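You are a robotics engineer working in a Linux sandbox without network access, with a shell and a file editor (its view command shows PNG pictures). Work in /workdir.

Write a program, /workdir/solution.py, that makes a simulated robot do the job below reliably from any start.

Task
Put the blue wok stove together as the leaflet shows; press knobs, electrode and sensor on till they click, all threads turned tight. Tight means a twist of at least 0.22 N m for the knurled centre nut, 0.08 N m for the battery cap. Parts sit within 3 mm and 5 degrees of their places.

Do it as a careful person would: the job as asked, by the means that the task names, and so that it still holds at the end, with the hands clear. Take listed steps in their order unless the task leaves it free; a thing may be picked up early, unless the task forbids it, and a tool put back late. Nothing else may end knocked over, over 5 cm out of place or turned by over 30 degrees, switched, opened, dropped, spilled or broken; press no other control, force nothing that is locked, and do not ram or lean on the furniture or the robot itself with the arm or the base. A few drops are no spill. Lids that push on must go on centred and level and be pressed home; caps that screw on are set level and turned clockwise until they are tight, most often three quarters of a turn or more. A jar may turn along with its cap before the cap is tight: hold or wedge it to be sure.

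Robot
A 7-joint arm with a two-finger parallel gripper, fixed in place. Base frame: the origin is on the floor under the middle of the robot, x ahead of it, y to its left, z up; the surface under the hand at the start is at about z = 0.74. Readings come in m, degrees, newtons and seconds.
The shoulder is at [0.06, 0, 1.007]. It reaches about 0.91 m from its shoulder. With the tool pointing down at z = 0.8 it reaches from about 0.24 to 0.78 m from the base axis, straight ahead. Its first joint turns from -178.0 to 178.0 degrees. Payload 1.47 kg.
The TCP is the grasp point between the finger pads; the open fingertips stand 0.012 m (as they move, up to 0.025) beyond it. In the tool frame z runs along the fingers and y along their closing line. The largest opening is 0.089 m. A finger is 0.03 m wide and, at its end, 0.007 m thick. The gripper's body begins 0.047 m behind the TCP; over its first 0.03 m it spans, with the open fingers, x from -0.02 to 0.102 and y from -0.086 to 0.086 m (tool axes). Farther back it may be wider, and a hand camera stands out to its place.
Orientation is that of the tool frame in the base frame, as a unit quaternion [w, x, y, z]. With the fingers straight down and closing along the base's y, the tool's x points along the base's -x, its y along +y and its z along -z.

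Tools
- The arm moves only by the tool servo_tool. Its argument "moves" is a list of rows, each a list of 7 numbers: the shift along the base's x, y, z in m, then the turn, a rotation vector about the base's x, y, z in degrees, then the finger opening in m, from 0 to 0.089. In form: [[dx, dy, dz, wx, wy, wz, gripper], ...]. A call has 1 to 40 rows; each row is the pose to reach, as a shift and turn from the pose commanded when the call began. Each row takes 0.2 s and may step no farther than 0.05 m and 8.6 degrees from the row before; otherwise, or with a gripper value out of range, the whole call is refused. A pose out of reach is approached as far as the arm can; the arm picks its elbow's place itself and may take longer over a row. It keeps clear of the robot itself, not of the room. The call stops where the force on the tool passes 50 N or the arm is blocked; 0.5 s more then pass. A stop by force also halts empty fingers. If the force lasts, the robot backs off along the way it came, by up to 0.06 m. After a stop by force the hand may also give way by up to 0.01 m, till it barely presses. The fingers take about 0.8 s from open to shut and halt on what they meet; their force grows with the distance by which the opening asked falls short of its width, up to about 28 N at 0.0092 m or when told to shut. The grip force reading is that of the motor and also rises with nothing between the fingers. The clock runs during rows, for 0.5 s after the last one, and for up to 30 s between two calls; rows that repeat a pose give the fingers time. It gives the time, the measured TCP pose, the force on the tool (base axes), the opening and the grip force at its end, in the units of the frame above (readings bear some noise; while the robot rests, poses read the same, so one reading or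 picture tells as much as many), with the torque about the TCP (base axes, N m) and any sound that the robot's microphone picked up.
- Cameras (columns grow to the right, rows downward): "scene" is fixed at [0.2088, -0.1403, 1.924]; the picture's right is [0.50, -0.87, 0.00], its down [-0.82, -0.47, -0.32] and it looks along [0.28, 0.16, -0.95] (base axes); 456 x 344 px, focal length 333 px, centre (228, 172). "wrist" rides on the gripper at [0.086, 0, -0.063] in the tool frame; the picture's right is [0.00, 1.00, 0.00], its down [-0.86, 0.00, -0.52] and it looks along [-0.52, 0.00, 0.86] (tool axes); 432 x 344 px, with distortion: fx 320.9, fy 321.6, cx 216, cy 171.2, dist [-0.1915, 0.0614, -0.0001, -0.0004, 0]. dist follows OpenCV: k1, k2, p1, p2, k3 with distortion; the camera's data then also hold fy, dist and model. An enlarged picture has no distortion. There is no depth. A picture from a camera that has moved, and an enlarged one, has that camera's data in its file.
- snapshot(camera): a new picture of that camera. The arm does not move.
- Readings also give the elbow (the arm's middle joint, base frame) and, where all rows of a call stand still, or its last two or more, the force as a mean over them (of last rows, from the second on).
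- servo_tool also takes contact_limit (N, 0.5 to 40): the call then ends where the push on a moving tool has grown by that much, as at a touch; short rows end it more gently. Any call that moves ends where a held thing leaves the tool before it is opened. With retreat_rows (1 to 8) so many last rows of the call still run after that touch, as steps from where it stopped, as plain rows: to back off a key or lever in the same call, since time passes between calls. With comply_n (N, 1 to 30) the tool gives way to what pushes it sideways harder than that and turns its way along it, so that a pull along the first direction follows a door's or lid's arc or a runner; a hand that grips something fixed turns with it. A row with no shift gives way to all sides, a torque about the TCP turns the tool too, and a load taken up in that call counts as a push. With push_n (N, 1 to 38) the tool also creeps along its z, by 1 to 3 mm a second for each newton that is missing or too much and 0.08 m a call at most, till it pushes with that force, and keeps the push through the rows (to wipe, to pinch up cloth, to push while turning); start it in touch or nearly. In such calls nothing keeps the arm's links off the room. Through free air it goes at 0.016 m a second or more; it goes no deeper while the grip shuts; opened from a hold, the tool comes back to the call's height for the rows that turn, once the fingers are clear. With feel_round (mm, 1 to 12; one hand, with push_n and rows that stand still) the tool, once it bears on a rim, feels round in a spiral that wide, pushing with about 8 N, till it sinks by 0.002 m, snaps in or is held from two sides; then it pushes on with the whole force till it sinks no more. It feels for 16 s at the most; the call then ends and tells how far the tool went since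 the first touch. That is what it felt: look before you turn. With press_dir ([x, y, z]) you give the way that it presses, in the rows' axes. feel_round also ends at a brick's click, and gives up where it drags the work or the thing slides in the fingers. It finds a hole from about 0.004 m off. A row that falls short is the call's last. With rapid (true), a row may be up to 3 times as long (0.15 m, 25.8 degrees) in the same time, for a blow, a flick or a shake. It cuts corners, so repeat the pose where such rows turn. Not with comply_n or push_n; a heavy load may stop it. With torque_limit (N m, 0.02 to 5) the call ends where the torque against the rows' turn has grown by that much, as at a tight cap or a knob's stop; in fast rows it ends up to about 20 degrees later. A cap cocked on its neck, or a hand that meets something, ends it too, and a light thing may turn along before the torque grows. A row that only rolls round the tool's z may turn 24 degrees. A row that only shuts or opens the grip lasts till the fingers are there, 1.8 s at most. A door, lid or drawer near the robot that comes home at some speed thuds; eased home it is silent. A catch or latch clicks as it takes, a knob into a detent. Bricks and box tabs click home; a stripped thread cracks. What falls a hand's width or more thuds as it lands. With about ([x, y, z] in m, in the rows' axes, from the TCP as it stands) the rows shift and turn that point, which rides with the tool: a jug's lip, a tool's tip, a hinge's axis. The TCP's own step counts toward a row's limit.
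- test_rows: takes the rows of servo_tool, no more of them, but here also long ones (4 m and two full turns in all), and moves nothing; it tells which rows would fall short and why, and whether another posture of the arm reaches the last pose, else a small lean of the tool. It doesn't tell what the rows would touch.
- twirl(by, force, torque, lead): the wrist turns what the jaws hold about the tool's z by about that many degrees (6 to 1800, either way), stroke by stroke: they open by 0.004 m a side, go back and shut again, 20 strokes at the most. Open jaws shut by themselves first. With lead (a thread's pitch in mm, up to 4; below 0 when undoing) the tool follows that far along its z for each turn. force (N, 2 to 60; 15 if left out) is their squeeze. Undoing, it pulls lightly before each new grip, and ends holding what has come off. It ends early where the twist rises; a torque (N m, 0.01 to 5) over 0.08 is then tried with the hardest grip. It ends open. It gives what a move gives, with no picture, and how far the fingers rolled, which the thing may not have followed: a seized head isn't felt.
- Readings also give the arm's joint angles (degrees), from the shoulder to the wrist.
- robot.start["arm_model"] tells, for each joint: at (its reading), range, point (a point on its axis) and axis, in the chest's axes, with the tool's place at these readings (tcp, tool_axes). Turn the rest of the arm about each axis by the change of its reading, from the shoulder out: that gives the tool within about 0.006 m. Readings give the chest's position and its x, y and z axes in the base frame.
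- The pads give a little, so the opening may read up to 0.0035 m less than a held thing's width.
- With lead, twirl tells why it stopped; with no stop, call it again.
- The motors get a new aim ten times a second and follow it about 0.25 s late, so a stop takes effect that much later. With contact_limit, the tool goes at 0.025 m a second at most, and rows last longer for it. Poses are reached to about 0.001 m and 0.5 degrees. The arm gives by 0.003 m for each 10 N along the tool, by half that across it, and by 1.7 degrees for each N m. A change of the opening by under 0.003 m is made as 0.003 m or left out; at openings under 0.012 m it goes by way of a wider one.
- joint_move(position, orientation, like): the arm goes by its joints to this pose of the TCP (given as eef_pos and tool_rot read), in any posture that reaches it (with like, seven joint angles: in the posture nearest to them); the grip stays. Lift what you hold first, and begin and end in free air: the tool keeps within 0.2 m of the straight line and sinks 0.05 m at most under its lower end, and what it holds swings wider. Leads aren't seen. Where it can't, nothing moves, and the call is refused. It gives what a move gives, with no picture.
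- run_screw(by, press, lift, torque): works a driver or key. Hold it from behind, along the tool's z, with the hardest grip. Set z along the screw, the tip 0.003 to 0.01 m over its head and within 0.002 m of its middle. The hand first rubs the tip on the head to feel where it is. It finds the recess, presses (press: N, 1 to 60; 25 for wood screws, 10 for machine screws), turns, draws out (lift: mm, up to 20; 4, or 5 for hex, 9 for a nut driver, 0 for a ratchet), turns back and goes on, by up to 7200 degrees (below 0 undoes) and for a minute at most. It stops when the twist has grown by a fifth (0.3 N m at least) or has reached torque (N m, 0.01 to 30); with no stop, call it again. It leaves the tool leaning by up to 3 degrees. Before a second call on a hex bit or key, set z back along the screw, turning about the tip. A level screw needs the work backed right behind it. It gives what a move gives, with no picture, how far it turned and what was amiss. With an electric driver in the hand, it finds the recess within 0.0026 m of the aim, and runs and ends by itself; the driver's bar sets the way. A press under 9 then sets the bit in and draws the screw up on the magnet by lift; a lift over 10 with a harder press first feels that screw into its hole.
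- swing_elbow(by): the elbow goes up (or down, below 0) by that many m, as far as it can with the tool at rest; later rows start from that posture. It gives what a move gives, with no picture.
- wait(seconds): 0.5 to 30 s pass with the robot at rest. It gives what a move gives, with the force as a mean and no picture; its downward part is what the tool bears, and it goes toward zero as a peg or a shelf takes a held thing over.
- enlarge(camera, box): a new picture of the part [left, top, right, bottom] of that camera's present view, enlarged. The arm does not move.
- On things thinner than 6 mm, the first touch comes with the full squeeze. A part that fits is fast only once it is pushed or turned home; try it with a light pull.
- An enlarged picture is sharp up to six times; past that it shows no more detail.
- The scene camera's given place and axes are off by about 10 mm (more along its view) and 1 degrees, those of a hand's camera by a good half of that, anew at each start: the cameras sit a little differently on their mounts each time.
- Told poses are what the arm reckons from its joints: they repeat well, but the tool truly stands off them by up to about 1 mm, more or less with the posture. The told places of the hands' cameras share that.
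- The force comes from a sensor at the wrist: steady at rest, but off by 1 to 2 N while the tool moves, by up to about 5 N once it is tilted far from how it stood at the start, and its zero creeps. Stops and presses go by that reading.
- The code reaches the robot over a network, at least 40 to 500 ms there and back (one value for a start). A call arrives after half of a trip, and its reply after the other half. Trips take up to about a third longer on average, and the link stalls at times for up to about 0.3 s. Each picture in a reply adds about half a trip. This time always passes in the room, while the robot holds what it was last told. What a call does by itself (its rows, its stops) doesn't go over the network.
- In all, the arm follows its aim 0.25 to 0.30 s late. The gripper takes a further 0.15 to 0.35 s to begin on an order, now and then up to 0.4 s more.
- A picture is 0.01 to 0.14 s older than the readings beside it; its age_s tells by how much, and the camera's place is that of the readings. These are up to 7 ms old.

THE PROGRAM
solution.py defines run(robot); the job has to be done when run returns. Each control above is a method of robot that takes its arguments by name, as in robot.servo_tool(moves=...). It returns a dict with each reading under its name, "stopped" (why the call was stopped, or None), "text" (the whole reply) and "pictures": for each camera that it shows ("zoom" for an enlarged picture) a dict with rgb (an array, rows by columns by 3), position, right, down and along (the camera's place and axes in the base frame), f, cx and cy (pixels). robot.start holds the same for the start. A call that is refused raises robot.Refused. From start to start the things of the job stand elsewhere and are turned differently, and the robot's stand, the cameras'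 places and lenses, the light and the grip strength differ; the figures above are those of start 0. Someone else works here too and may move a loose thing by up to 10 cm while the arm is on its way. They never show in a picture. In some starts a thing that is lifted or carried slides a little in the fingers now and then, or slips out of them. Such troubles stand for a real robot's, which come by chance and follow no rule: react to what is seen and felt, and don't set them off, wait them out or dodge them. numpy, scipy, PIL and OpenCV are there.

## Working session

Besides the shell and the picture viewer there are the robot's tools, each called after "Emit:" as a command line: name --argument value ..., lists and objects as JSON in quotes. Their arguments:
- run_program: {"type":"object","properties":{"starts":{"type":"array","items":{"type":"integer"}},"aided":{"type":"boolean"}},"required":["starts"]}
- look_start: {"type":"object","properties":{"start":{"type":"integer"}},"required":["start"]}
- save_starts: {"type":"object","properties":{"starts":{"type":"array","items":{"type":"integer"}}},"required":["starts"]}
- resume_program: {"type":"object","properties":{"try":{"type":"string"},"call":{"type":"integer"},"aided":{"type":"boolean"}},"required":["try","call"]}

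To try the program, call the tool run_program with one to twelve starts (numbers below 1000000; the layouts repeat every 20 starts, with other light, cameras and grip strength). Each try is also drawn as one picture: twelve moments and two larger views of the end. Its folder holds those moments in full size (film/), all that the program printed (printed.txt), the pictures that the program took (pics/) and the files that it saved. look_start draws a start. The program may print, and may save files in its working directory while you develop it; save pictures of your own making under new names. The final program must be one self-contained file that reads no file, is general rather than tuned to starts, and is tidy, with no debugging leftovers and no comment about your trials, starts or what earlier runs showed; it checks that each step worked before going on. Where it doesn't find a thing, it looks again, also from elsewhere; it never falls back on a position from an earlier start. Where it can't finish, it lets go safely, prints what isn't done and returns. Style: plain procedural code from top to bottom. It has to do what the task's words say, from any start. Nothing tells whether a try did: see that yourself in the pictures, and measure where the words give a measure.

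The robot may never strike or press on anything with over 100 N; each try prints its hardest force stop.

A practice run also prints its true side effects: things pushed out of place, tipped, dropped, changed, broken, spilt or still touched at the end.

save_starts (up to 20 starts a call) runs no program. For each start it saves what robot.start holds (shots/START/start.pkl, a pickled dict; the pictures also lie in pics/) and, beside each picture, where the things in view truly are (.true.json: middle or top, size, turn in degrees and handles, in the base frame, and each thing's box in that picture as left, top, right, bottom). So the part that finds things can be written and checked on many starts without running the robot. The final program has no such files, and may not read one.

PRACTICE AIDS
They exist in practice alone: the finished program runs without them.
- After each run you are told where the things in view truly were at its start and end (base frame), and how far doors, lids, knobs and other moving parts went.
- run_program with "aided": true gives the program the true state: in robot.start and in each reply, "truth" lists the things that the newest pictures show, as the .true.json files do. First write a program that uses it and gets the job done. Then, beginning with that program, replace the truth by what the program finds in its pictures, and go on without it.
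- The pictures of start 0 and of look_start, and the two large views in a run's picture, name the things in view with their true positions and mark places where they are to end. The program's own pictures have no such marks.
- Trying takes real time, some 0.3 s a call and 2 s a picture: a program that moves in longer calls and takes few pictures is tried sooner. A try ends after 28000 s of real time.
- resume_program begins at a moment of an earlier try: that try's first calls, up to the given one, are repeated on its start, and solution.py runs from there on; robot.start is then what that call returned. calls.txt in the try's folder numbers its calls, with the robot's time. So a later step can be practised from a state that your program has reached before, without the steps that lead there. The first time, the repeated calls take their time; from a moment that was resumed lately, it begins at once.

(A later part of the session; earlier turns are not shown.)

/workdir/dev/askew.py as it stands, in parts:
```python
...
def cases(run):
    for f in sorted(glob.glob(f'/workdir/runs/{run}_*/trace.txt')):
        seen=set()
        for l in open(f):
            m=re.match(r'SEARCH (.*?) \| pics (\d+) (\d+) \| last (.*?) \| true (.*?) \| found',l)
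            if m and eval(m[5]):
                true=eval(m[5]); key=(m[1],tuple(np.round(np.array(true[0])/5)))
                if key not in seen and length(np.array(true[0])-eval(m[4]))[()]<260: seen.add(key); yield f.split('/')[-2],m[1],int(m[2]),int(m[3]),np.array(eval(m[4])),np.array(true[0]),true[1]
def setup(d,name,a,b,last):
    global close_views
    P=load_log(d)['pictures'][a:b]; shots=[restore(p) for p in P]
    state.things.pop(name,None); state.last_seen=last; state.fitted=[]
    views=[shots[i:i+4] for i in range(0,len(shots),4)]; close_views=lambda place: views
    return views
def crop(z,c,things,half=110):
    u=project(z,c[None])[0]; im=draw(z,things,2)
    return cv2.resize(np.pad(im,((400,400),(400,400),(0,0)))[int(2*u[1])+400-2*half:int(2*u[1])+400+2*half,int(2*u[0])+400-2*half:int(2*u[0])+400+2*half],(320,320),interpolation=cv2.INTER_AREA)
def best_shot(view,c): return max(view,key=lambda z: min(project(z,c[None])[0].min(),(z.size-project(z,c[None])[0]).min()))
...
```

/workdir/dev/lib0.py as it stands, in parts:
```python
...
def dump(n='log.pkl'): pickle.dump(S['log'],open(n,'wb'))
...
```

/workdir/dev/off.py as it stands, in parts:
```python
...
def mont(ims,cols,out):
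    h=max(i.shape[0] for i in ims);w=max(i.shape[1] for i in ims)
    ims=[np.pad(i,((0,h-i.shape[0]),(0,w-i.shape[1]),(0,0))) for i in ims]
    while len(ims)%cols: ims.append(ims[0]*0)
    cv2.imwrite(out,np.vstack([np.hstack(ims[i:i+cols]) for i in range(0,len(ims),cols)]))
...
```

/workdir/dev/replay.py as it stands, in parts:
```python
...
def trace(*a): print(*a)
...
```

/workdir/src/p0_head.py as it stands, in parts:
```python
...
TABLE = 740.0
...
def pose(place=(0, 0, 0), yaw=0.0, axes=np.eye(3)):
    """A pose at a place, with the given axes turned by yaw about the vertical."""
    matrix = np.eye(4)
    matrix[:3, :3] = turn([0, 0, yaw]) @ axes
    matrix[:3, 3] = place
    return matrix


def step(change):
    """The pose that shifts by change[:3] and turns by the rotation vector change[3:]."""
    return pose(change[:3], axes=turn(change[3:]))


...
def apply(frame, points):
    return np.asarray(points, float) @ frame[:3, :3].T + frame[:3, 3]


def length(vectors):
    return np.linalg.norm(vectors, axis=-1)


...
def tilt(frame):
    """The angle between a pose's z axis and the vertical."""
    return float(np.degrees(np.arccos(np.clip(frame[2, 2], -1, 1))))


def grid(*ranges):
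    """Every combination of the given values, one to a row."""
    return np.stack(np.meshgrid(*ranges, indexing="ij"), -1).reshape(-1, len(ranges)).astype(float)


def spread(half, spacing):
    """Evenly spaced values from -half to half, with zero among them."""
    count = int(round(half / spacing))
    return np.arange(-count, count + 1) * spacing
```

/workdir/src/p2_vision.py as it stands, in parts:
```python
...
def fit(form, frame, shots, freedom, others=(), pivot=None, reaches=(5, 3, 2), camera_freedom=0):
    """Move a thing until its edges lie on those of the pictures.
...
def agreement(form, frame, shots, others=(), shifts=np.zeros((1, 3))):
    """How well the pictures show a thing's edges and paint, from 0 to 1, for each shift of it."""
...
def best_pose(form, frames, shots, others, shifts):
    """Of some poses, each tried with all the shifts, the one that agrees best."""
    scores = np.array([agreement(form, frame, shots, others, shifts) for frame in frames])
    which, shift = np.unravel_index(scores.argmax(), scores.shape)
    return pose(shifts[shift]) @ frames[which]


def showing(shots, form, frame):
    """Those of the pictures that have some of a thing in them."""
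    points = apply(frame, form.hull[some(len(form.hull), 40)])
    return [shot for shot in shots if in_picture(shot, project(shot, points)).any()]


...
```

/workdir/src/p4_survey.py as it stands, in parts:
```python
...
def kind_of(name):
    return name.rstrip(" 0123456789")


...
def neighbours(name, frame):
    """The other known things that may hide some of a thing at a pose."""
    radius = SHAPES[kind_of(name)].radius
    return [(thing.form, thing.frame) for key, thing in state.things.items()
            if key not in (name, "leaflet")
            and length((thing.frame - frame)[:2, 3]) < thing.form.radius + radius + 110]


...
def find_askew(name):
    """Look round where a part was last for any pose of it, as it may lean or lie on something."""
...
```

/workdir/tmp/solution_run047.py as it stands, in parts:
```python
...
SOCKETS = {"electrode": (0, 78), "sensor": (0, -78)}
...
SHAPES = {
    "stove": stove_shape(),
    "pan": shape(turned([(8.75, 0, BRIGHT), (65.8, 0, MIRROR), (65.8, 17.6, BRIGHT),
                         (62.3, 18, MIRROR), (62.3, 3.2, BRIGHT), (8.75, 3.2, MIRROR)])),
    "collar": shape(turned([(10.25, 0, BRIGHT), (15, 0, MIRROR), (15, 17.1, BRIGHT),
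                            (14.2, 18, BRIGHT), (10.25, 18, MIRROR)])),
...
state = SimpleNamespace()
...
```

```bash
cd /workdir && cat > dev/dtrace.sh <<'EOF'
# dtrace.sh RUN START 'name regex' : the recovery traces of a drop campaign
awk -v pat="$3" '/^DROP/{p=($0 ~ pat)} p{print} /^RESULT/{p=0}' runs/$1_start$2/trace.txt | grep -v "^  found\|travel at\|toppled?\|^  plan\|^SEARCH" | sed -E 's/([0-9]\.[0-9])[0-9]+/\1/g; s/np.float64//g; s/array//g; s/  +/ /g; s/.tilt., //g; s/[][()]//g' | awk '/lowered/{n++; if(n>3) next} !/lowered/{n=0} {print}' | cut -c1-${4:-130}
EOF
for s in 12 13 14 15 8 9; do echo "#### $s"; bash dev/dtrace.sh 051 $s 'electrode|sensor' | grep -v "^ down\|^ shut\|^ held"; done | tail -n +24 | head -210
```

```text
 hover 0. 0.0 0.  0.6 TRUE  0.2 -0.6 -0.5  tilt 90 z -2, 15
 slide -0.4 -0.0 0.3 -0.0 -0.1 0.2 0.5 0.5 TRUE  0.4 -1.3 0.3 tilt 89 z 26, 45
 STAND UP 0, 536.6, -49.1, 51, 3.2 -180
 hover -0. 0.6 -0.  0.4 TRUE  0.2 -1.3 -0.5 tilt 90 z -2, 15
 slide  -6.7 0.4 12.2 -0.2 -11.5 -0.0 0.4 0.5 TRUE 12.9 -2.6 1.4 tilt 1 z 97, 153
 lowered 0. 0. 0.  1.6 -0.1 -3.9 -0.9 -0.3 -0.9
 hover -3.0 1.6 -0.  0.0 
 LOST sensor 536.6 -49.1 793.8  
 STAND UP None 173
 WAY OUT sensor 0 inf False
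 LOST sensor  605.2 -125.8 746.5   579., -119., 7., 90
 ASKEW sensor 7  578.8, -116.6, 746.5, 91 0.3 0.3, 0.3, 0.2, 0.2, 0.2, 0.1
 WAY OUT sensor 0 inf False
RESULT sensor False 90, 90, 0, False, 90, 91 TRUE  0.1 -2.3 0.4 tilt 90 z -2, 15
#### 13
DROP electrode 51/11
 STAND UP 90, 515.4, 424.0, 15, 3.9 85
 hover 0. 0.1 0.  0.6 TRUE 0.7 1.1 0.5  tilt 90 z 0, 13
 slide -6.3 0.1 6.2 -0.0 -5.3 -0.1 0.2 0.3 TRUE 4.5 5.2 6.5 tilt 90 z 28, 41
 STAND UP 0, 528.6, 117.2, 51, 3.2 -180
 hover -0. 2.1 -0.  0.4 TRUE  2.6 1.8 -0.5  tilt 90 z -2, 15
 slide  0.0 0.0 0.0 0.5 0.0 -0.4 0.2 0.2 TRUE  0.8 3.0 -1.0 tilt 0 z 94, 150
 lowered 0. 0. 0. -0.6 0.2 1.1 -0.6 -0.8 -0.1
 hover -0.7 -0.5 -0.  0.6 TRUE -0.1 1.9 -0.8  tilt 0 z 53, 109
RESULT electrode True 90, 0 TRUE -0.3 1.6 -0.8  tilt 0 z 53, 109
DROP sensor 55/10
 MOVED rack 0.1
 MOVED support 2 0.2
 MOVED support 3 0.2
 MOVED support 1 0.2
 hover  4.8 -3.5 -0.  0.1 TRUE  0.4 1.7 12.  tilt 0 z 20, 76
 LOST sensor  407.1 -290.7 748.   411., -284., 48., 0
 ASKEW sensor 7  409.2, -285.9, 785.8, 179 0.6 0.6, 0.6, 0.5, 0.5, 0.4, 0.2
 WAY OUT sensor 40 22.3 90, 41, 48
 slide  0.1 -0.2 0.0 0.2 0.2 -0.0 0.3 0.3 TRUE -3.1 0.7 -0.5 tilt 90 z 25, 39
 STAND UP 90,  525.7, -323.1, 30, 8.9 -5
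 hover  0. -2.1 -0.  0.3 TRUE -1. 2.2 -0.5  tilt 90 z -1, 14
 slide  1.1 1.3 -0.3 -0.0 -1.1 -0.3 0.3 0.3 TRUE  1.9 0.6 -1.4 tilt 91 z 26, 42
 STAND UP 0, 522.5, -38.6, 57, 3.3 159
 hover -0. -2.3 -0.  0.3 TRUE  0.7 -1.2 -0.5  tilt 90 z -1, 14
 stopped: stopped in row 9: the arm was blocked forearm on something outside; the commanded pose is now the measured one  0. 3. -1
 LOST sensor  527.3 -321.3 746.5   513., -299., 6., 90
 MOVED support 4 0.1
 MOVED support 1 0.2
 STAND UP 90,  533.3 , -315.5, 15, 8.3 -24
 hover 0. 0.4 0.  0.5 TRUE  1.0 1.5 -0.5  tilt 90 z -1, 14
 slide -0.3 0.0 0.2 -0.0 -0.2 -0.0 0.6 0.6 TRUE  1.9 -0.0 0.3 tilt 90 z 27, 42
 STAND UP 0, 522.5, -38.6, 51, 3.2 -180
 hover  0. -0.7 -0.  0.4 TRUE  0.0 0.0 -0.5  tilt 90 z -1, 14
 slide -2.0 -0.2 -0.5 0.0 8.8 0.0 0.4 0.5 TRUE  2.5 1.5 -0.5 tilt 1 z 95, 152
 lowered 0. 0. 0. -8.1 -0.0 11.0  0.2 -0.7 -0.5
 slide  0.1 -0.0 -0.1 -0.1 -0.0 0.1 0.6 0.5 TRUE  2.9 1.7 -1.6 tilt 10 z 78, 135
 lowered 0. 0. 0. -7.7 -0.0 11.2  0.2 -1.1 -0.5
 slide -0.3 -0.0 0.2 -0.2 -0.2 0.2 0.6 0.6 TRUE  2.1 1.8 -1.1 tilt 12 z 77, 135
 lowered 1.3 0. 0.  -7.7 0.1 10.9  0.3 -1. -1. 
 slide -0.4 0.0 0.1 -0.2 -0.0 0.2 0.5 0.5 TRUE  2.2 1.9 -1.4 tilt 13 z 78, 135
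 lowered -1.3 0. 0.  -7.2 0.2 10.3  0.7 -1. -0.7
 slide -0.6 0.0 0.0 -0.2 0.2 0.2 0.5 0.5 TRUE  1.9 1.5 -1.3 tilt 14 z 78, 135
 lowered 0. 1.3 0.  -7.8 -0.3 10.2 -0.2 -0.9 -0.8
 slide -1.2 0.0 0.5 -0.1 0.1 0.2  0.5 0.5 TRUE  3.8 1.4 -1.7 tilt 15 z 78, 136
 lowered  0. -1.3 0.  -8.0 0.1 10.9  0.4 -1.4 -0.7
 slide -0.7 0.0 0.4 0.1 0.2 -0.1 0.5 0.5 TRUE  3.3 1.9 -1.2 tilt 17 z 77, 135
 lowered 2.6 0. 0.  -8.0 0.1 10.8 -0.3 -1.2 -0.5
 slide -0.2 0.0 0.0 0.1 -0.1 -0.2 0.5 0.4 TRUE  3.4 1.0 -1.  tilt 18 z 77, 135
 lowered -2.6 0. 0.  -6.9 0.2 9.7  0.2 -1. -0.6
 slide -1.4 0.0 0.5 0.1 0.3 -0.1 0.4 0.3 TRUE  4.1 1.8 -1.9 tilt 19 z 78, 135
 lowered 0. 2.6 0.  -7.8 0.1 10.5  0. -1. -0.6
 slide  0.5 -0.0 0.7 0.1 0.2 -0.1 0.4 0.4 TRUE  4.4 1.3 -0.6 tilt 21 z 77, 135
 lowered  0. -2.6 0.  -6.5 -0.1 9.0  0.1 -1.2 -1. 
 slide  1.6 0.1 3.2 -0.3 -5.9 0.2 0.4 0.5 TRUE  5.7 1.1 -1.4 tilt 20 z 76, 134
 lowered 3.9 0. 0.  -6.9 0.3 10.0  0.1 -0.7 -0.4
 slide -0.7 0.1 2.9 -0.2 -5.7 0.1 0.4 0.4 TRUE  8.6 1.9 -0.7 tilt 17 z 78, 136
 lowered -3.9 0. 0.  -5.1 0.0 9.3  0.1 -1.1 -0.3
 slide  0.2 -0.0 -0.0 0.2 -0.3 -0.1 0.3 0.4 TRUE  8.3 1.5 -0.1  tilt 13 z 79, 137
 lowered 0. 3.9 0.  -5.6 -0.0 9.5 -0.1 -1.1 -0.3
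 slide  1.6 -0. 2.6 0.2 -8.7 -0.1 0.3 0.4 TRUE 8.7 1.4 0.0 tilt 16 z 79, 137
 lowered  0. -3.9 0.  -3.9 0.2 8.6 -0.4 -0.4 0.1
RESULT sensor False False, 90, 90, False, 90, 0 TRUE  7.4 -2.3 26.2  tilt 16 z 79, 137
#### 14
DROP electrode 32/19
 STAND UP None 75
 WAY OUT electrode 0 inf False
 LOST electrode 423.5 -6.9 746.5  430., 20., 7., 90
 ASKEW electrode 7 431.1, 20.1, 747.1, 90 0.7 0.7, 0.7, 0.7, 0.5, 0.5, 0.5
 WAY OUT electrode 0 inf False
 LOST electrode 423.0 -6.6 747.2 430., 20., 7., 90
 STAND UP None 75
 WAY OUT electrode 0 inf False
 LOST electrode 423.4 -6.5 746.5  430., 20., 7., 90
 ASKEW electrode 7 431.1, 20.1, 746.9, 90 0.7 0.7, 0.7, 0.7, 0.5, 0.5, 0.5
 WAY OUT electrode 0 inf False
 LOST electrode 422.8 -6.6 747.0 430., 20., 7., 90
 STAND UP None 75
 WAY OUT electrode 0 inf False
 LOST electrode 423.6 -6.7 746.5  430., 20., 7., 90
 ASKEW electrode 7 431.1, 20.0, 747.0, 90 0.7 0.7, 0.7, 0.7, 0.5, 0.5, 0.5
 WAY OUT electrode 0 inf False
RESULT electrode False 90, 90, 90, 90, 90, 90 TRUE -1.1 -0.0 -0.0 tilt 90 z -2, 15
DROP sensor 10/5
 STAND UP 90,  546.4, -167.9, 30, 9.5 23
 hover  0. 0.0 -0.  0.4 TRUE 0.5 0.9 7.5  tilt 118 z -5, 34
 slide  1.2 -0.0 1.4 -0.0 -5.8 0.0 0.3 0.3 TRUE -1.6 1.3 7.0 tilt 118 z 23, 62
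 STAND UP 0, 510.4, 151.4, 51, 3.5 159
 hover  0. -0.5 0.  0.4 TRUE -0.7 -0.1 0.5  tilt 90 z -1, 14
 NOT ARRIVED -21.1 77.6 -0.1 7.0 23.2 13.6 175.3, -62.7, -137.4, 47.2, 147.8, -95.0, -159.4
 EASE DOWN 12.8
 NOT ARRIVED -34.8 74.9 -13.0 6.7 23.2 13.1 174.7, -61.4, -136.4, 48.9, 147.7, -95.2, -159.0
 LOST sensor 502.4 148.8 782.4 499., 78., 7., 90
 STAND UP None 177
 WAY OUT sensor 1 16.1 90, 16, 16
 slide -0.8 0.0 1.2 -0.1 -0.6 -0.5  0.4 0.4 TRUE  0.0 -1.5 0.6 tilt 90 z 27, 42
 STAND UP 90,  551.6, -158.6 , 15, 3.5 138
 hover  0. -0.3 -0.  0.4 TRUE -0.6 0.6 -0.5  tilt 90 z -1, 14
 slide -0.3 0.0 0.3 -0.0 -0.2 -0.0 0.5 0.5 TRUE -0.1 -0.5 0.1  tilt 90 z 28, 43
 STAND UP 0, 510.4, 151.4, 51, 3.2 -180
 hover  0. 0.5 -0.  0.4 TRUE -0.5 0.1 -0.5  tilt 90 z -1, 14
 slide  1.3 -0.1 0.1 0.1 0.5 -0.0 0.4 0.4 TRUE -1.3 0.6 -1.7 tilt 1 z 93, 150
 lowered 0. 0. 0. -1.2 0.1  1.6  1.4 -1.4 0.4
 hover -0.7 -0.0 -0.  0.5 TRUE -1.1 0.2 -0.8  tilt 0 z 53, 109
RESULT sensor True 90, False, 90, 90, 0 TRUE -0.6 -0.6 -0.8  tilt 1 z 53, 109
#### 15
DROP electrode 50/15
 STAND UP 90,  459.0, -239.4, 30, 4.7 121
 hover -0. 0.1 -0.  0.7 TRUE 0.4 0.3 0.5  tilt 90 z -2, 15
 slide -0.2 0.0 0.2 -0.0 0.0 0.0 0.3 0.2 TRUE  0.7 0.4 -0.0 tilt 90 z 26, 43
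 STAND UP 0, 487.1, 95.1, 57, 3.0 -180
 hover  0. -3.1 0.  0.6 TRUE  0.3 0.3 -0.5  tilt 90 z -3, 16
 NOT ARRIVED -30.0 45.9 -31.1 2.7 12.1 5.1 -168.1, -52.1, 167.2, 54.5, -171.2, -95.1, 175.2
 EASE DOWN 12.8
 NOT ARRIVED -36.0 42.4 -37.3 2.4 12.1 4.7 -167.4, -51.5, 166.9, 56.1, -171.2, -94.2, 174.9
 LOST electrode 480.8 93.9 783.0 464., 52., 53., 90
 ended -0.7 2.8 -0.  0.3 0.0 TRUE -22.4 -46.0 -27.3  tilt 90 z 43, 62
 ASKEW electrode 7 False 0.3 0.2, 0.2, 0.1, 0.1, 0.1, 0.1
 NOT FOUND electrode
 ended -2.6 2.1 -0.0 1.4 0.0 TRUE -20.4 -45.3 -27.2 tilt 90 z 43, 62
 ASKEW electrode 7 False 0.3 0.2, 0.2, 0.1, 0.1, 0.1, 0.1
 NOT FOUND electrode
RESULT electrode False 90, False, False False
DROP sensor 35/1
 hover  0.6 4.3 -0.  0.1 TRUE  1.6 -0.3 12.  tilt 0 z 20, 76
 LOST sensor  388.7 -332.1 748.   386., -333., 48., 0
 ASKEW sensor 7  385.3 , -333.8, 785.7, 179 0.6 0.6, 0.5, 0.5, 0.5, 0.4, 0.2
 WAY OUT sensor 40 29.5 90, 42, 48
 slide  6.7 0.8 -3.6 -0.0 -12.4 -0.1 0.2 0.3 TRUE -1.7 1.2 -8.6 tilt 90 z 25, 43
 STAND UP 90,  462.6, -229.3, 15, 7.3 -3
 hover  0. 0.7 -0.  0.4 TRUE -0.6 1.5 0.5  tilt 90 z -3, 16
 slide -3.9 -0.5 8.9 0.0 11.3 -0.2 0.2 0.3 TRUE -1.8 0.2 5.0 tilt 90 z 24, 43
 STAND UP 0, 492.2, -60.7, 51, 3.5 -159
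 hover  0. 0.6 -0.  0.3 TRUE -0.9 -0.2 -0.5  tilt 90 z -3, 16
 NOT ARRIVED -14.5 32.2 -8.1 0.5 16.1 0.4 -5.4, 56.5, -15.7, 53.0, -169.9, -94.5, 170.7
 EASE DOWN 12.8
 NOT ARRIVED -20.9 31.2 -15.6 0.4 15.8 0.5 -8.0, 56.6, -8.7, 52.2, -174.8, -94.7, 173.8
 LOST sensor 484.8 -58.1 783.8 449., -86., 47., 90
 ended -2.8 -1.3 0.  0.6 0.0 TRUE -40.4 -23.9 -33.3  tilt 90 z 37, 56
 ASKEW sensor 7 449.4, -86.8, 786.7, 91 0.3 0.3, 0.2, 0.2, 0.1, 0.1, 0.1
 WAY OUT sensor 0 inf False
 LOST sensor 421.7 -82.5 787.2 
 ASKEW sensor 7 449.7, -86.9, 786.8, 89 0.3 0.3, 0.3, 0.2, 0.2, 0.2, 0.1
 WAY OUT sensor 0 inf False
RESULT sensor False False, 90, 90, False, 91, 89 TRUE -0.7 0.9 0.1 tilt 90 z 37, 56
#### 8
DROP electrode 15/2
 ASKEW electrode 7  49.8, -449.1, 765.8, 90 0.6 0.6, 0.6, 0.6, 0.5, 0.4, 0.4
 WAY OUT electrode 8 24.8 0, 33, 58
 slide  0.9 0.1 -1.0 0.0 0.3 0.0 0.5 0.3 TRUE -1.0 0.8 0.8 tilt 0 z 97, 153
 lowered 0. 0. 0. -0.6 -0.1 -1.1 -1.3 0.1 6.1
 hover  0.0 0.2 -0.  0.5 TRUE -0.2 0.2 -0.8  tilt 0 z 53, 109
RESULT electrode True 0 TRUE -0.5 1.2 -0.8  tilt 0 z 53, 109
DROP sensor 46/20
 STAND UP None 114
 WAY OUT sensor 0 inf False
 LOST sensor  113.0 -531.6 746.5   137., -518., 6., 90
 ASKEW sensor 7  137.3, -517.7, 745.5, 91 0.5 0.5, 0.5, 0.4, 0.4, 0.4, 0.3
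 WAY OUT sensor 0 inf False
 LOST sensor  112.8 -531.3 746.1  137., -518., 6., 90
 STAND UP None 114
 WAY OUT sensor 0 inf False
 LOST sensor  113.1 -531.4 746.5   137., -518., 6., 90
 ASKEW sensor 7  137.3, -518.0, 745.6, 93 0.5 0.5, 0.5, 0.4, 0.4, 0.4, 0.3
 WAY OUT sensor 0 inf False
 LOST sensor  113.1 -531.9 747.   137., -518., 6., 90
 STAND UP None 113
 WAY OUT sensor 0 inf False
 LOST sensor  112.9 -531.4 746.5   137., -518., 6., 90
 ASKEW sensor 7  137.5, -517.8, 745.5, 91 0.5 0.5, 0.5, 0.4, 0.4, 0.3, 0.3
 WAY OUT sensor 0 inf False
RESULT sensor False 90, 91, 90, 93, 90, 91 TRUE -0.5 -0.1 0.4 tilt 90 z -2, 15
#### 9
DROP electrode 30/2
 MOVED nut 0.2
 STAND UP 90,  488.3 , -285.5, 15, 6.5 36
 hover 0. 3.3 0.  0.1 TRUE  226.6 -621.4 19.5  tilt 90 z 18, 35
 LOST electrode 311.9 313.9 746.5   535., -284., 26., 90
 ASKEW electrode 7 False 0.3 0.3, 0.2, 0.2, 0.2, 0.2, 0.1
 STAND UP 90,  488.6, -269.9, 15, 3.4 -143
 hover  0. -3.2 -0.  0.1 TRUE  226.5 -617.7 19.5  tilt 90 z 18, 35
 LOST electrode 311.6 366.0 746.5   535., -284., 26., 90
 STAND UP 90,  489.0, -254.2, 15, 6.2 39
 hover  0. 4.3 -0.  0.1 TRUE  226.5 -629.0 19.5  tilt 90 z 18, 35
 LOST electrode 312.9 311.9 746.5   535., -284., 26., 90
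 ASKEW electrode 7 417.5, 367.3, 759.2 , 93 0.3 0.3, 0.3, 0.3, 0.3, 0.2, 0.2
 WAY OUT electrode 40 14.2 0, 43, 50
 LOST electrode 445.5 366.9 760.7  535., -284., 26., 90
RESULT electrode False False, False, False False
DROP sensor 32/2
 hover  0.2 0.5 -0.  0.6 TRUE  0.3 -0.9 0.  tilt 0 z 8, 64
RESULT sensor True  TRUE  0.3 -1.0 0.  tilt 0 z 8, 64
```

```bash
cd /workdir && for s in 11 13 14 15 8 9; do echo "#### $s"; bash dev/dtrace.sh 051 $s 'support' 150 | grep -v "^ held\|^ hover" | awk '/^DROP/{buf=""} {buf=buf"\n"$0} /^RESULT.*False [0-9F]/{if ($4=="False") print buf}' | head -24; done
```

```text
#### 11

DROP support 1 42/3
 ASKEW support 1 7  242.1, -625.3, 813.3, 24 0.7 0.7, 0.4, 0.2
 WAY OUT support 1 0 inf False
 WAY OUT fallen support 12 9.3 0, 18, 42
 down  0.6 -0.2 0.3 0.1 0.0 0.3   0.1 -0.1 -0.1
 shut 20.2  0.1 -0.5 0.1
 slide -3.4 -0.2 7.3 -0.0 2.7 0.3 0.5 0.7 
 lowered 0. 0. 0.  2.1 -0.0 4.1 0.3 0.2 0. 
 slide -0.3 -0.2 0.6 0.1 0.0 0.0 0.6 0.6 
 lowered 0. 0. 0. 2.0 0.3 3.9 0. 0.2 0.1
 slide -0.0 -0.2 0.1 0.2 0.0 0.1 0.6 0.6 
 lowered 0. 1.3 0.   2.0 -0.2 3.5 0.2 0.1 0.1
 slide -0.0 -0.2 0.1 0.2 0.0 0.1 0.6 0.6 
 lowered  0. -1.3 0.   1.7 -0.8 3.2  0. 0.1 -0.1
 slide -0.1 -0.3 0.4 0.1 0.0 0.1 0.7 0.7 
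 lowered -1.3 0. 0.   1.9 -0.4 3.4 -0.4 0. 0. 
 slide -0.0 -0.3 0.4 0.1 0.1 0.2 0.7 0.7 
 lowered 1.3 0. 0.  1.2 0.2 2.5 0.3 0.1 0. 
 ended -14.2 2.6 -4.6 12.3 0.0 TRUE -327.2 -327.1 -23.6 tilt 0 z 12, 115
 LOST support 1  561.4 -335.5 780.0  583., -411., 23., 84,  230., -640., 64., 5,  207., -663., 63., 0,  181., -689., 63., 0
 ended 11.1 -0.3 2.4 14.7 0.0 TRUE  23.4 -72.0 -70.7 tilt 84 z -10, 55
 ASKEW support 1 7  581.9, -410.5, 761.7, 84 0.5 0.5, 0.3, 0.1
 WAY OUT support 1 0 inf False
#### 13

DROP support 1 40/8
 ASKEW support 1 7  655.4, -375.7, 813.8, 24 0.6 0.6, 0.3, 0.0
 WAY OUT support 1 0 inf False
 WAY OUT fallen support 0 inf False
 LOST support 1  682.3 -367.7 767.7  706., -295., 63., 0,  687., -326., 63., 0,  657., -373., 74., 24,  648., -391., 63., 5
 ASKEW support 1 7  655.7, -375.3, 813.8 , 25 0.6 0.6, 0.0, 0.0
 WAY OUT support 1 0 inf False
 WAY OUT fallen support 0 inf False
 LOST support 1  682.5 -366.8 767.7  706., -295., 63., 0,  687., -326., 63., 0,  657., -373., 74., 24,  648., -391., 63., 5
 ASKEW support 1 7  655.9, -375.3, 813.1, 27 0.5 0.5, 0.0, 0.0
 WAY OUT support 1 0 inf False
 WAY OUT fallen support 0 inf False
 LOST support 1  682.9 -365.1 767.5  706., -295., 63., 0,  687., -326., 63., 0,  657., -373., 74., 24,  648., -391., 63., 5
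 ASKEW support 1 7  655.4, -375.6, 813.9, 24 0.6 0.6, 0.0, 0.0
 WAY OUT support 1 0 inf False
 WAY OUT fallen support 0 inf False
 LOST support 1  682.3 -367.6 767.8  706., -295., 63., 0,  687., -326., 63., 0,  657., -373., 74., 24,  648., -391., 63., 5
 ASKEW support 1 7  653.8, -378.4, 812.5, 20 0.6 0.6, 0.0, 0.0
 WAY OUT support 1 38 24.1 0, 44, 38
 down -0.5 0.9 -0.6 0.0 0.0 0.1 0.2 2.1 0.2
 shut 18.7  0.1 2.3 -0.4
 LOST support 1  678.9 -373.6 764.9  706., -295., 63., 0,  687., -326., 63., 0,  657., -373., 74., 24,  648., -391., 64., 5
 ASKEW support 1 7  655.6, -374.8, 812.7, 27 0.5 0.5, 0.0, 0.0
#### 14

DROP support 2 53/11
 ASKEW support 2 7  671.1, -117.5, 802.8 , 3 0.5 0.5, 0.5, 0.2
 WAY OUT support 2 0 inf False
 WAY OUT fallen support 0 inf False
 LOST support 2  688.2 -118.7 751.5  665., -108., 62., 6,  670., -118., 64., 4,  678., -180., 63., 0,  682., -216., 63., 0
 ASKEW support 2 7  671.2, -117.6, 803.0, 3 0.5 0.5, 0.5, 0.2
 WAY OUT support 2 0 inf False
 WAY OUT fallen support 0 inf False
 LOST support 2  688.2 -118.8 751.8  665., -108., 62., 6,  670., -118., 64., 4,  678., -180., 63., 0,  682., -216., 63., 0
 ASKEW support 2 7  671.2, -117.6, 802.9, 4 0.5 0.5, 0.3, 0.2
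 WAY OUT support 2 0 inf False
 WAY OUT fallen support 0 inf False
 LOST support 2  688.3 -119.1 751.7  665., -108., 62., 6,  670., -118., 64., 4,  678., -180., 63., 0,  682., -216., 63., 0
 ASKEW support 2 7  671.2, -117.6, 803.1, 4 0.5 0.5, 0.3, 0.2
 WAY OUT support 2 0 inf False
 WAY OUT fallen support 0 inf False
 LOST support 2  688.2 -118.9 751.8  665., -108., 62., 6,  670., -118., 64., 4,  678., -180., 63., 0,  682., -216., 63., 0
 ASKEW support 2 7  671.2, -117.6, 802.9, 4 0.5 0.5, 0.5, 0.3
 WAY OUT support 2 0 inf False
 WAY OUT fallen support 0 inf False
 LOST support 2  688.3 -118.9 751.7  665., -108., 62., 6,  670., -118., 64., 4,  678., -180., 63., 0,  682., -216., 63., 0
 ASKEW support 2 7  671.2, -117.5, 803.1, 4 0.5 0.5, 0.5, 0.2
 WAY OUT support 2 0 inf False
#### 15

DROP support 3 35/3
 ASKEW support 3 7  706.1, -352.3, 775.1, 76 0.6 0.6, 0.6, 0.6
 WAY OUT support 3 0 inf False
 WAY OUT fallen support 0 inf False
 LOST support 3  652.7 -359.2 779.0  636., -288., 63., 0,  674., -320., 63., 0,  707., -352., 35., 76,  648., -394., 63., 0
 ASKEW support 3 7  706.0, -352.4, 775.3, 76 0.6 0.6, 0.6, 0.6
 WAY OUT support 3 0 inf False
 WAY OUT fallen support 0 inf False
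 LOST support 3  652.5 -359.3 779.2  636., -288., 63., 0,  674., -320., 63., 0,  707., -352., 35., 76,  648., -394., 63., 0
 ASKEW support 3 7  706.0, -352.4, 775.4, 76 0.6 0.6, 0.6, 0.6
 WAY OUT support 3 0 inf False
 WAY OUT fallen support 0 inf False
 LOST support 3  652.6 -359.2 779.3  636., -288., 63., 0,  674., -320., 63., 0,  707., -352., 35., 76,  648., -394., 63., 0
 ASKEW support 3 7  706.0, -352.3, 775.5 , 76 0.6 0.6, 0.6, 0.6
 WAY OUT support 3 0 inf False
 WAY OUT fallen support 0 inf False
 LOST support 3  652.6 -359.2 779.3  636., -288., 63., 0,  674., -320., 63., 0,  707., -352., 35., 76,  648., -394., 63., 0
 ASKEW support 3 7  706.0, -352.5, 775.4, 76 0.6 0.6, 0.6, 0.4
 WAY OUT support 3 0 inf False
 WAY OUT fallen support 0 inf False
 LOST support 3  652.5 -359.4 779.3  636., -288., 63., 0,  674., -320., 63., 0,  707., -352., 35., 76,  648., -394., 63., 0
 ASKEW support 3 7  706. , -352.3, 775.3, 76 0.6 0.6, 0.6, 0.4
 WAY OUT support 3 0 inf False
#### 8

DROP support 2 57/5
 STAND UP None 130
 WAY OUT fallen support 3 16.0 90, 16, 16
 down  0.0 0.3 -4.9 0.0 0.1 0.2 -0.8 0.2 1.3
 LOST fallen support  163.8 -562.8 743.  
 ASKEW support 2 7  184.7, -510.9, 753.4, 104 0.7 0.7, 0.7, 0.7
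 WAY OUT support 2 0 inf False
 WAY OUT fallen support 11 13.2 90, 18, 32
 down  0. -0.4 -0.1 -0.1 -0.1 -0.1  0. -0.4 0.8
 shut 19.9 -0.1 -0.4 0.7
 slide  1.2 -0.0 -0.9 -0.0 0.5 -0.3 0.8 0.8 
 STAND UP 90,  726.8, -254.7, 15, 7.3 -11
 down -0.3 -0. 0.2 -0. -0.0 0.2 -0.4 -0.1 0.2
 shut 20.4 -0.5 0. 0.6
 slide  0.2 0.0 -1.6 0.8 0.7 0.1 0.3 0.3 
 STAND UP 90,  726.8, -254.7, 15, 2.9 -161
 down  0.5 0.1 -0.7 -0.0 0.0 0.0 -0.3 -0.2 0.1
 shut 19.9 -0.6 -0.5 0.8
 slide  0.0 -0.0 0.0 0. -0.1 0.0 0.7 0.7 
 STAND UP 90,  726.8, -254.7, 15, 2.9 -161
 down -0.2 -0.1 -0.5 0.2 -0.0 0.1 -0.9 -0.2 0.4
 shut 19.9 -0.5 -0.4 0.4
 slide  0.1 -0.0 0.2 -0.0 -0.5 0.0 0.7 0.7 
#### 9

DROP support 1 44/23
 side 7.2 4.8 0.9  3.6 0.0 TRUE 40.8 1.0 -8.2 tilt 106 z -1, 113
 LOST support 1  685.4 -270.4 751.9  713., -272., 56., 106,  670., -317., 63., 0,  677., -353., 63., 0,  684., -388., 63., 0
 ASKEW support 1 7  713.0, -271.5, 795.7, 106 0.6 0.6, 0.6, 0.6
 WAY OUT support 1 0 inf False
 WAY OUT fallen support 0 inf False
 LOST support 1  660.1 -282.3 793.8  713., -272., 56., 106,  670., -317., 63., 0,  677., -353., 63., 0,  684., -388., 63., 0
 side 18.9 2.3 2.5 15.1 0.0 TRUE 28.9 3.9 -9.9 tilt 106 z -1, 113
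 LOST support 1  686.8 -275.5 751.9  713., -272., 56., 106,  670., -317., 63., 0,  677., -353., 63., 0,  684., -388., 63., 0
 ASKEW support 1 7  713.1 , -271.5, 795.7, 106 0.6 0.6, 0.6, 0.6
 WAY OUT support 1 0 inf False
 WAY OUT fallen support 0 inf False
 LOST support 1  660.1 -282.2 794.0  713., -272., 56., 106,  670., -317., 63., 0,  677., -353., 63., 0,  684., -388., 63., 0
 side 6.8 5.1 2.5  13.9 0.0 TRUE 41.4 1.4 -9.8 tilt 106 z -1, 113
 LOST support 1  675.5 -272.8 751.9  713., -272., 56., 106,  670., -317., 63., 0,  677., -353., 63., 0,  684., -388., 63., 0
 ASKEW support 1 7  713.0, -271.6, 795.5, 106 0.6 0.6, 0.6, 0.6
 WAY OUT support 1 0 inf False
 WAY OUT fallen support 0 inf False
RESULT support 1 False False, 106, False, 106, False, 106 TRUE -0.0 -0.3 0.4 tilt 106 z -1, 113
```

```bash
cd /workdir && cat dev/off.py | head -50; grep -h "^SEARCH" runs/051_*/trace.txt | wc -l
```

```text
"""offline harness"""
import pickle,glob,sys,time,os
def load_src(*parts):
    src=''.join(open('/workdir/src/'+p).read() for p in parts)
    exec(compile(src,'src','exec'),globals())
load_src(*[os.path.basename(p) for p in sorted(glob.glob('/workdir/src/p[0-3]*.py'))])
np.set_printoptions(precision=2,suppress=True,linewidth=170)
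if 'paint_odds' not in globals():
    def paint_odds(soft): return None
NAMES={'wok stove body':'stove','drip pan':'pan','air collar':'collar','burner body':'burner','large flame ring':'large ring','small flame ring':'small ring','burner cap':'burner cap','wind shield':'shield','igniter battery':'battery','pan support':'support','knurled centre nut':'nut','spark electrode':'electrode','flame sensor':'sensor','battery cap':'battery cap','valve knob':'knob'}
def true_pose(t):
    k=NAMES[t['name']]; c=np.array(t['centre'])*1000; z=t['foot_top_z'][0]*1000
    if k=='stove': return pose((*(c+26*towards(t['yaw']+90))[:2],z),t['yaw']+90)
    if k=='support': return pose((*(c+16.6*towards(t['yaw']))[:2],z),t['yaw'])
    return pose((*c[:2],z),0)
def survey_log(s):
    L=pickle.load(open(glob.glob('/workdir/runs/01[01]_start%d/log.pkl'%s)[0],'rb'))
    T={}
    for l in L:
        for t in l['truth'] or []: T[(t['name'],tuple(t['centre']))]=t
    return L,[(NAMES[t['name']],true_pose(t)) for t in T.values() if t['name'] in NAMES]
def log_shot(l,cal=np.eye(4),wood=np.array([4.77,.26,0.])):
    l['pic']['opening']=l['width']*1000; s=new_shot(l['pic'],cal,wood); s.rgb=l['pic']['rgb']; return s
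def draw(shot,things,sc=1,others=(),im=None,col=(255,0,255)):
    if im is None: im=cv2.resize(shot.rgb[:,:,::-1],None,fx=sc,fy=sc,interpolation=cv2.INTER_CUBIC)
    for form,fr in things:
        P,_=seen_edges(shot,form,fr,others)
        for u,v in (project(shot,P)+.5)*sc-.5: cv2.circle(im,(int(round(u*16)),int(round(v*16))),10,col,-1,cv2.LINE_AA,4)
    return im
def mont(ims,cols,out):
    h=max(i.shape[0] for i in ims);w=max(i.shape[1] for i in ims)
    ims=[np.pad(i,((0,h-i.shape[0]),(0,w-i.shape[1]),(0,0))) for i in ims]
    while len(ims)%cols: ims.append(ims[0]*0)
    cv2.imwrite(out,np.vstack([np.hstack(ims[i:i+cols]) for i in range(0,len(ims),cols)]))
def vec(T): return np.r_[T[:3,3],Rotation.from_matrix(T[:3,:3]).as_rotvec(degrees=True)]

def load_log(d):
    d=glob.glob('/workdir/runs/'+d)[0]; L=pickle.load(open(d+'/log.pkl','rb'))
    if os.path.exists(d+'/pictures.pkl'):
        with open(d+'/pictures.pkl','rb') as f: L['pictures']=[pickle.load(f) for _ in L['pictures']]
    return L
def load_job():
    src=''.join(l for p in ('p4_survey.py','p5_job.py') for l in open('/workdir/src/'+p) if '#DBG' not in l)
    exec(compile(src,'job','exec'),globals())
def restore(p):
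    state.things={}
    for k,T in p['things'].items(): remember(k,T)
    z=new_shot(p,p['cal'],p['wood']); z.rgb=p['rgb']; state.hand=z.hand; state.calibration=p['cal']; state.opening=p['opening']; return z
def truth_of(p,name,frame):
    mid=apply(frame,SHAPES[kind_of(name)].middle)
59
```

```bash
cd /workdir && cat > dev/cases.py <<'EOF'
"""collects the askew cases of drop campaigns: python3 dev/cases.py RUN.. -> tmp/cases.pkl"""
import sys; runs=sys.argv[1:]; sys.argv=sys.argv[:1]
exec(open('/workdir/dev/askew.py').read())
from multiprocessing import Pool
trace=lambda *a: None
def one(c):
    d,name,a,b,last,true,tl=c
    views=setup(d,name,a,b,last); find_askew(name); th=state.things.get(name)
    return dict(d=d,name=name,a=a,b=b,last=last,true=true,tilt=tl,frame=th and th.frame,things={k:t.frame for k,t in state.things.items() if k!=name})
C=[c for r in runs for c in cases(r)]
cv2.setNumThreads(1)
with Pool(4) as p: out=p.map(one,C,1)
pickle.dump(out,open('/workdir/tmp/cases.pkl','wb'))
for i,c in enumerate(out):
    f=c['frame']; print(i,c['d'],c['name'],np.round(c['true']-[0,0,TABLE]),c['tilt'],'->',f is not None and (round(tilt(f)),round(float(length(apply(f,SHAPES[kind_of(c['name'])].middle)-c['true'])),1)))
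EOF
nproc; time OMP_NUM_THREADS=1 python3 dev/cases.py 050 051
```

```text
2
0 050_start10 sensor [ 507. -183.   26.] 90 -> (92, 0.9)
1 050_start10 support 1 [ 639. -281.   25.] 69 -> (69, 1.7)
2 050_start8 support 1 [ 182. -567.   82.] 19 -> (19, 1.1)
3 050_start9 electrode [ 550. -231.   18.] 128 -> (128, 1.5)
4 051_start10 support 1 [ 658. -287.   74.] 24 -> (30, 2.0)
5 051_start10 support 2 [ 636. -263.   62.] 6 -> (6, 1.2)
6 051_start10 support 2 [ 631. -298.   30.] 87 -> (75, 75.7)
7 051_start10 sensor [ 522. -237.   48.] 0 -> (180, 4.5)
8 051_start10 sensor [501.  55.  81.] 171 -> (171, 1.2)
9 051_start11 support 1 [ 243. -626.   74.] 24 -> (24, 1.2)
10 051_start11 support 1 [ 583. -411.   23.] 84 -> (84, 1.7)
11 051_start11 electrode [ 168. -408.   13.] 114 -> (115, 1.4)
12 051_start12 support 1 [ 620. -330.   63.] 11 -> (17, 1.6)
13 051_start12 electrode [ 394. -279.   38.] 28 -> (152, 2.4)
14 051_start12 sensor [ 341. -330.   14.] 117 -> (117, 1.9)
15 051_start12 sensor [ 579. -119.    7.] 90 -> (91, 2.4)
16 051_start13 support 1 [ 657. -373.   74.] 24 -> (24, 3.2)
17 051_start13 sensor [ 411. -284.   48.] 0 -> (179, 3.4)
18 051_start14 electrode [430.  20.   7.] 90 -> (90, 1.2)
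19 051_start14 support 2 [ 670. -118.   64.] 4 -> (3, 1.8)
20 051_start15 electrode [464.  52.  53.] 90 -> False
21 051_start15 support 2 [ 617. -326.   35.] 75 -> (75, 0.9)
22 051_start15 sensor [ 386. -333.   48.] 0 -> (179, 2.5)
23 051_start15 sensor [449. -86.  47.] 90 -> (91, 1.0)
24 051_start15 support 1 [ 639. -308.   74.] 24 -> (24, 0.5)
25 051_start15 support 3 [ 632. -360.   42.] 70 -> (71, 0.8)
26 051_start15 support 2 [ 679. -318.   62.] 6 -> (6, 1.1)
27 051_start15 support 3 [ 707. -352.   35.] 76 -> (76, 1.0)
28 051_start8 electrode [  50. -448.   26.] 90 -> (90, 1.2)
29 051_start8 support 2 [ 185. -510.   14.] 104 -> (104, 1.1)
30 051_start8 sensor [ 137. -518.    6.] 90 -> (91, 0.6)
31 051_start9 support 1 [ 713. -272.   56.] 106 -> (106, 0.6)
real	2m52.702s
user	5m30.644s
sys	0m7.129s
```

```bash
cd /workdir && cat > tmp/t1.py <<'EOF'
import sys; sys.argv=sys.argv[:1]
exec(open('/workdir/dev/askew.py').read())
C=pickle.load(open('/workdir/tmp/cases.pkl','rb'))
ims=[]
for i,c in enumerate(C):
    if c['name'] not in SOCKETS or c['frame'] is None: continue
    views=setup(c['d'],c['name'],c['a'],c['b'],c['last']); name=c['name']; f=c['frame']
    out=[]
    for form in (SHAPES['lying '+name],SHAPES[name]):
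      for g in (f,f@step([0,0,56,180,0,0])):
        others=neighbours(name,g); shots=showing(sum(views,[]),form,g)
        shifts=grid(spread(1,1),spread(1,1),spread(6,1))@g[:3,:3].T
        fr=best_pose(form,[g],shots,others,shifts)
        fr=fit(form,fr,shots,np.full(6,4),others,pose(apply(fr,form.middle)),reaches=(5,3,2))
        out.append((round(tilt(fr)),round(float(agreement(form,fr,shots,others)[0]),3),round(float(length(apply(fr,form.middle)-c['true'])),1)))
    print(i,name,c['tilt'],out)
    if i in (7,13,17,18,30,14): ims+=[crop(best_shot(v,c['true']),c['true'],[],70) for v in (views[0],views[len(views)//2])]
mont(ims,4,'/workdir/tmp/o.png')
EOF
time python3 tmp/t1.py
```

```text
0 sensor 90 [(91, 0.55, 0.8), (88, 0.435, 3.4), (90, 0.252, 1.2), (84, 0.206, 0.8)]
3 electrode 128 [(128, 0.635, 1.5), (51, 0.6, 1.4), (129, 0.479, 1.3), (50, 0.375, 0.7)]
7 sensor 0 [(180, 0.629, 3.1), (0, 0.613, 0.7), (180, 0.522, 2.0), (0, 0.548, 0.7)]
8 sensor 171 [(171, 0.36, 1.2), (9, 0.328, 2.7), (172, 0.353, 1.3), (9, 0.275, 2.6)]
11 electrode 114 [(114, 0.605, 1.4), (65, 0.539, 4.0), (115, 0.361, 1.7), (63, 0.269, 2.6)]
13 electrode 28 [(152, 0.724, 2.4), (28, 0.734, 2.3), (151, 0.572, 2.4), (28, 0.601, 2.2)]
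14 sensor 117 [(117, 0.526, 1.9), (60, 0.351, 3.3), (117, 0.284, 1.9), (60, 0.212, 2.1)]
15 sensor 90 [(89, 0.395, 2.4), (88, 0.308, 3.0), (90, 0.146, 2.2), (84, 0.105, 2.6)]
17 sensor 0 [(180, 0.661, 3.4), (0, 0.661, 2.6), (180, 0.534, 3.4), (0, 0.579, 2.6)]
18 electrode 90 [(89, 0.711, 1.2), (90, 0.575, 2.4), (90, 0.447, 1.1), (84, 0.31, 1.2)]
22 sensor 0 [(180, 0.642, 2.4), (1, 0.644, 1.2), (180, 0.537, 2.2), (0, 0.558, 1.1)]
23 sensor 90 [(90, 0.387, 1.0), (96, 0.359, 2.1), (90, 0.207, 0.8), (88, 0.135, 2.2)]
28 electrode 90 [(89, 0.619, 1.3), (90, 0.497, 1.7), (90, 0.363, 1.1), (85, 0.233, 1.3)]
30 sensor 90 [(90, 0.514, 0.6), (88, 0.422, 2.6), (90, 0.225, 0.6), (85, 0.155, 0.9)]
real	0m32.300s
user	0m31.258s
sys	0m1.083s
```

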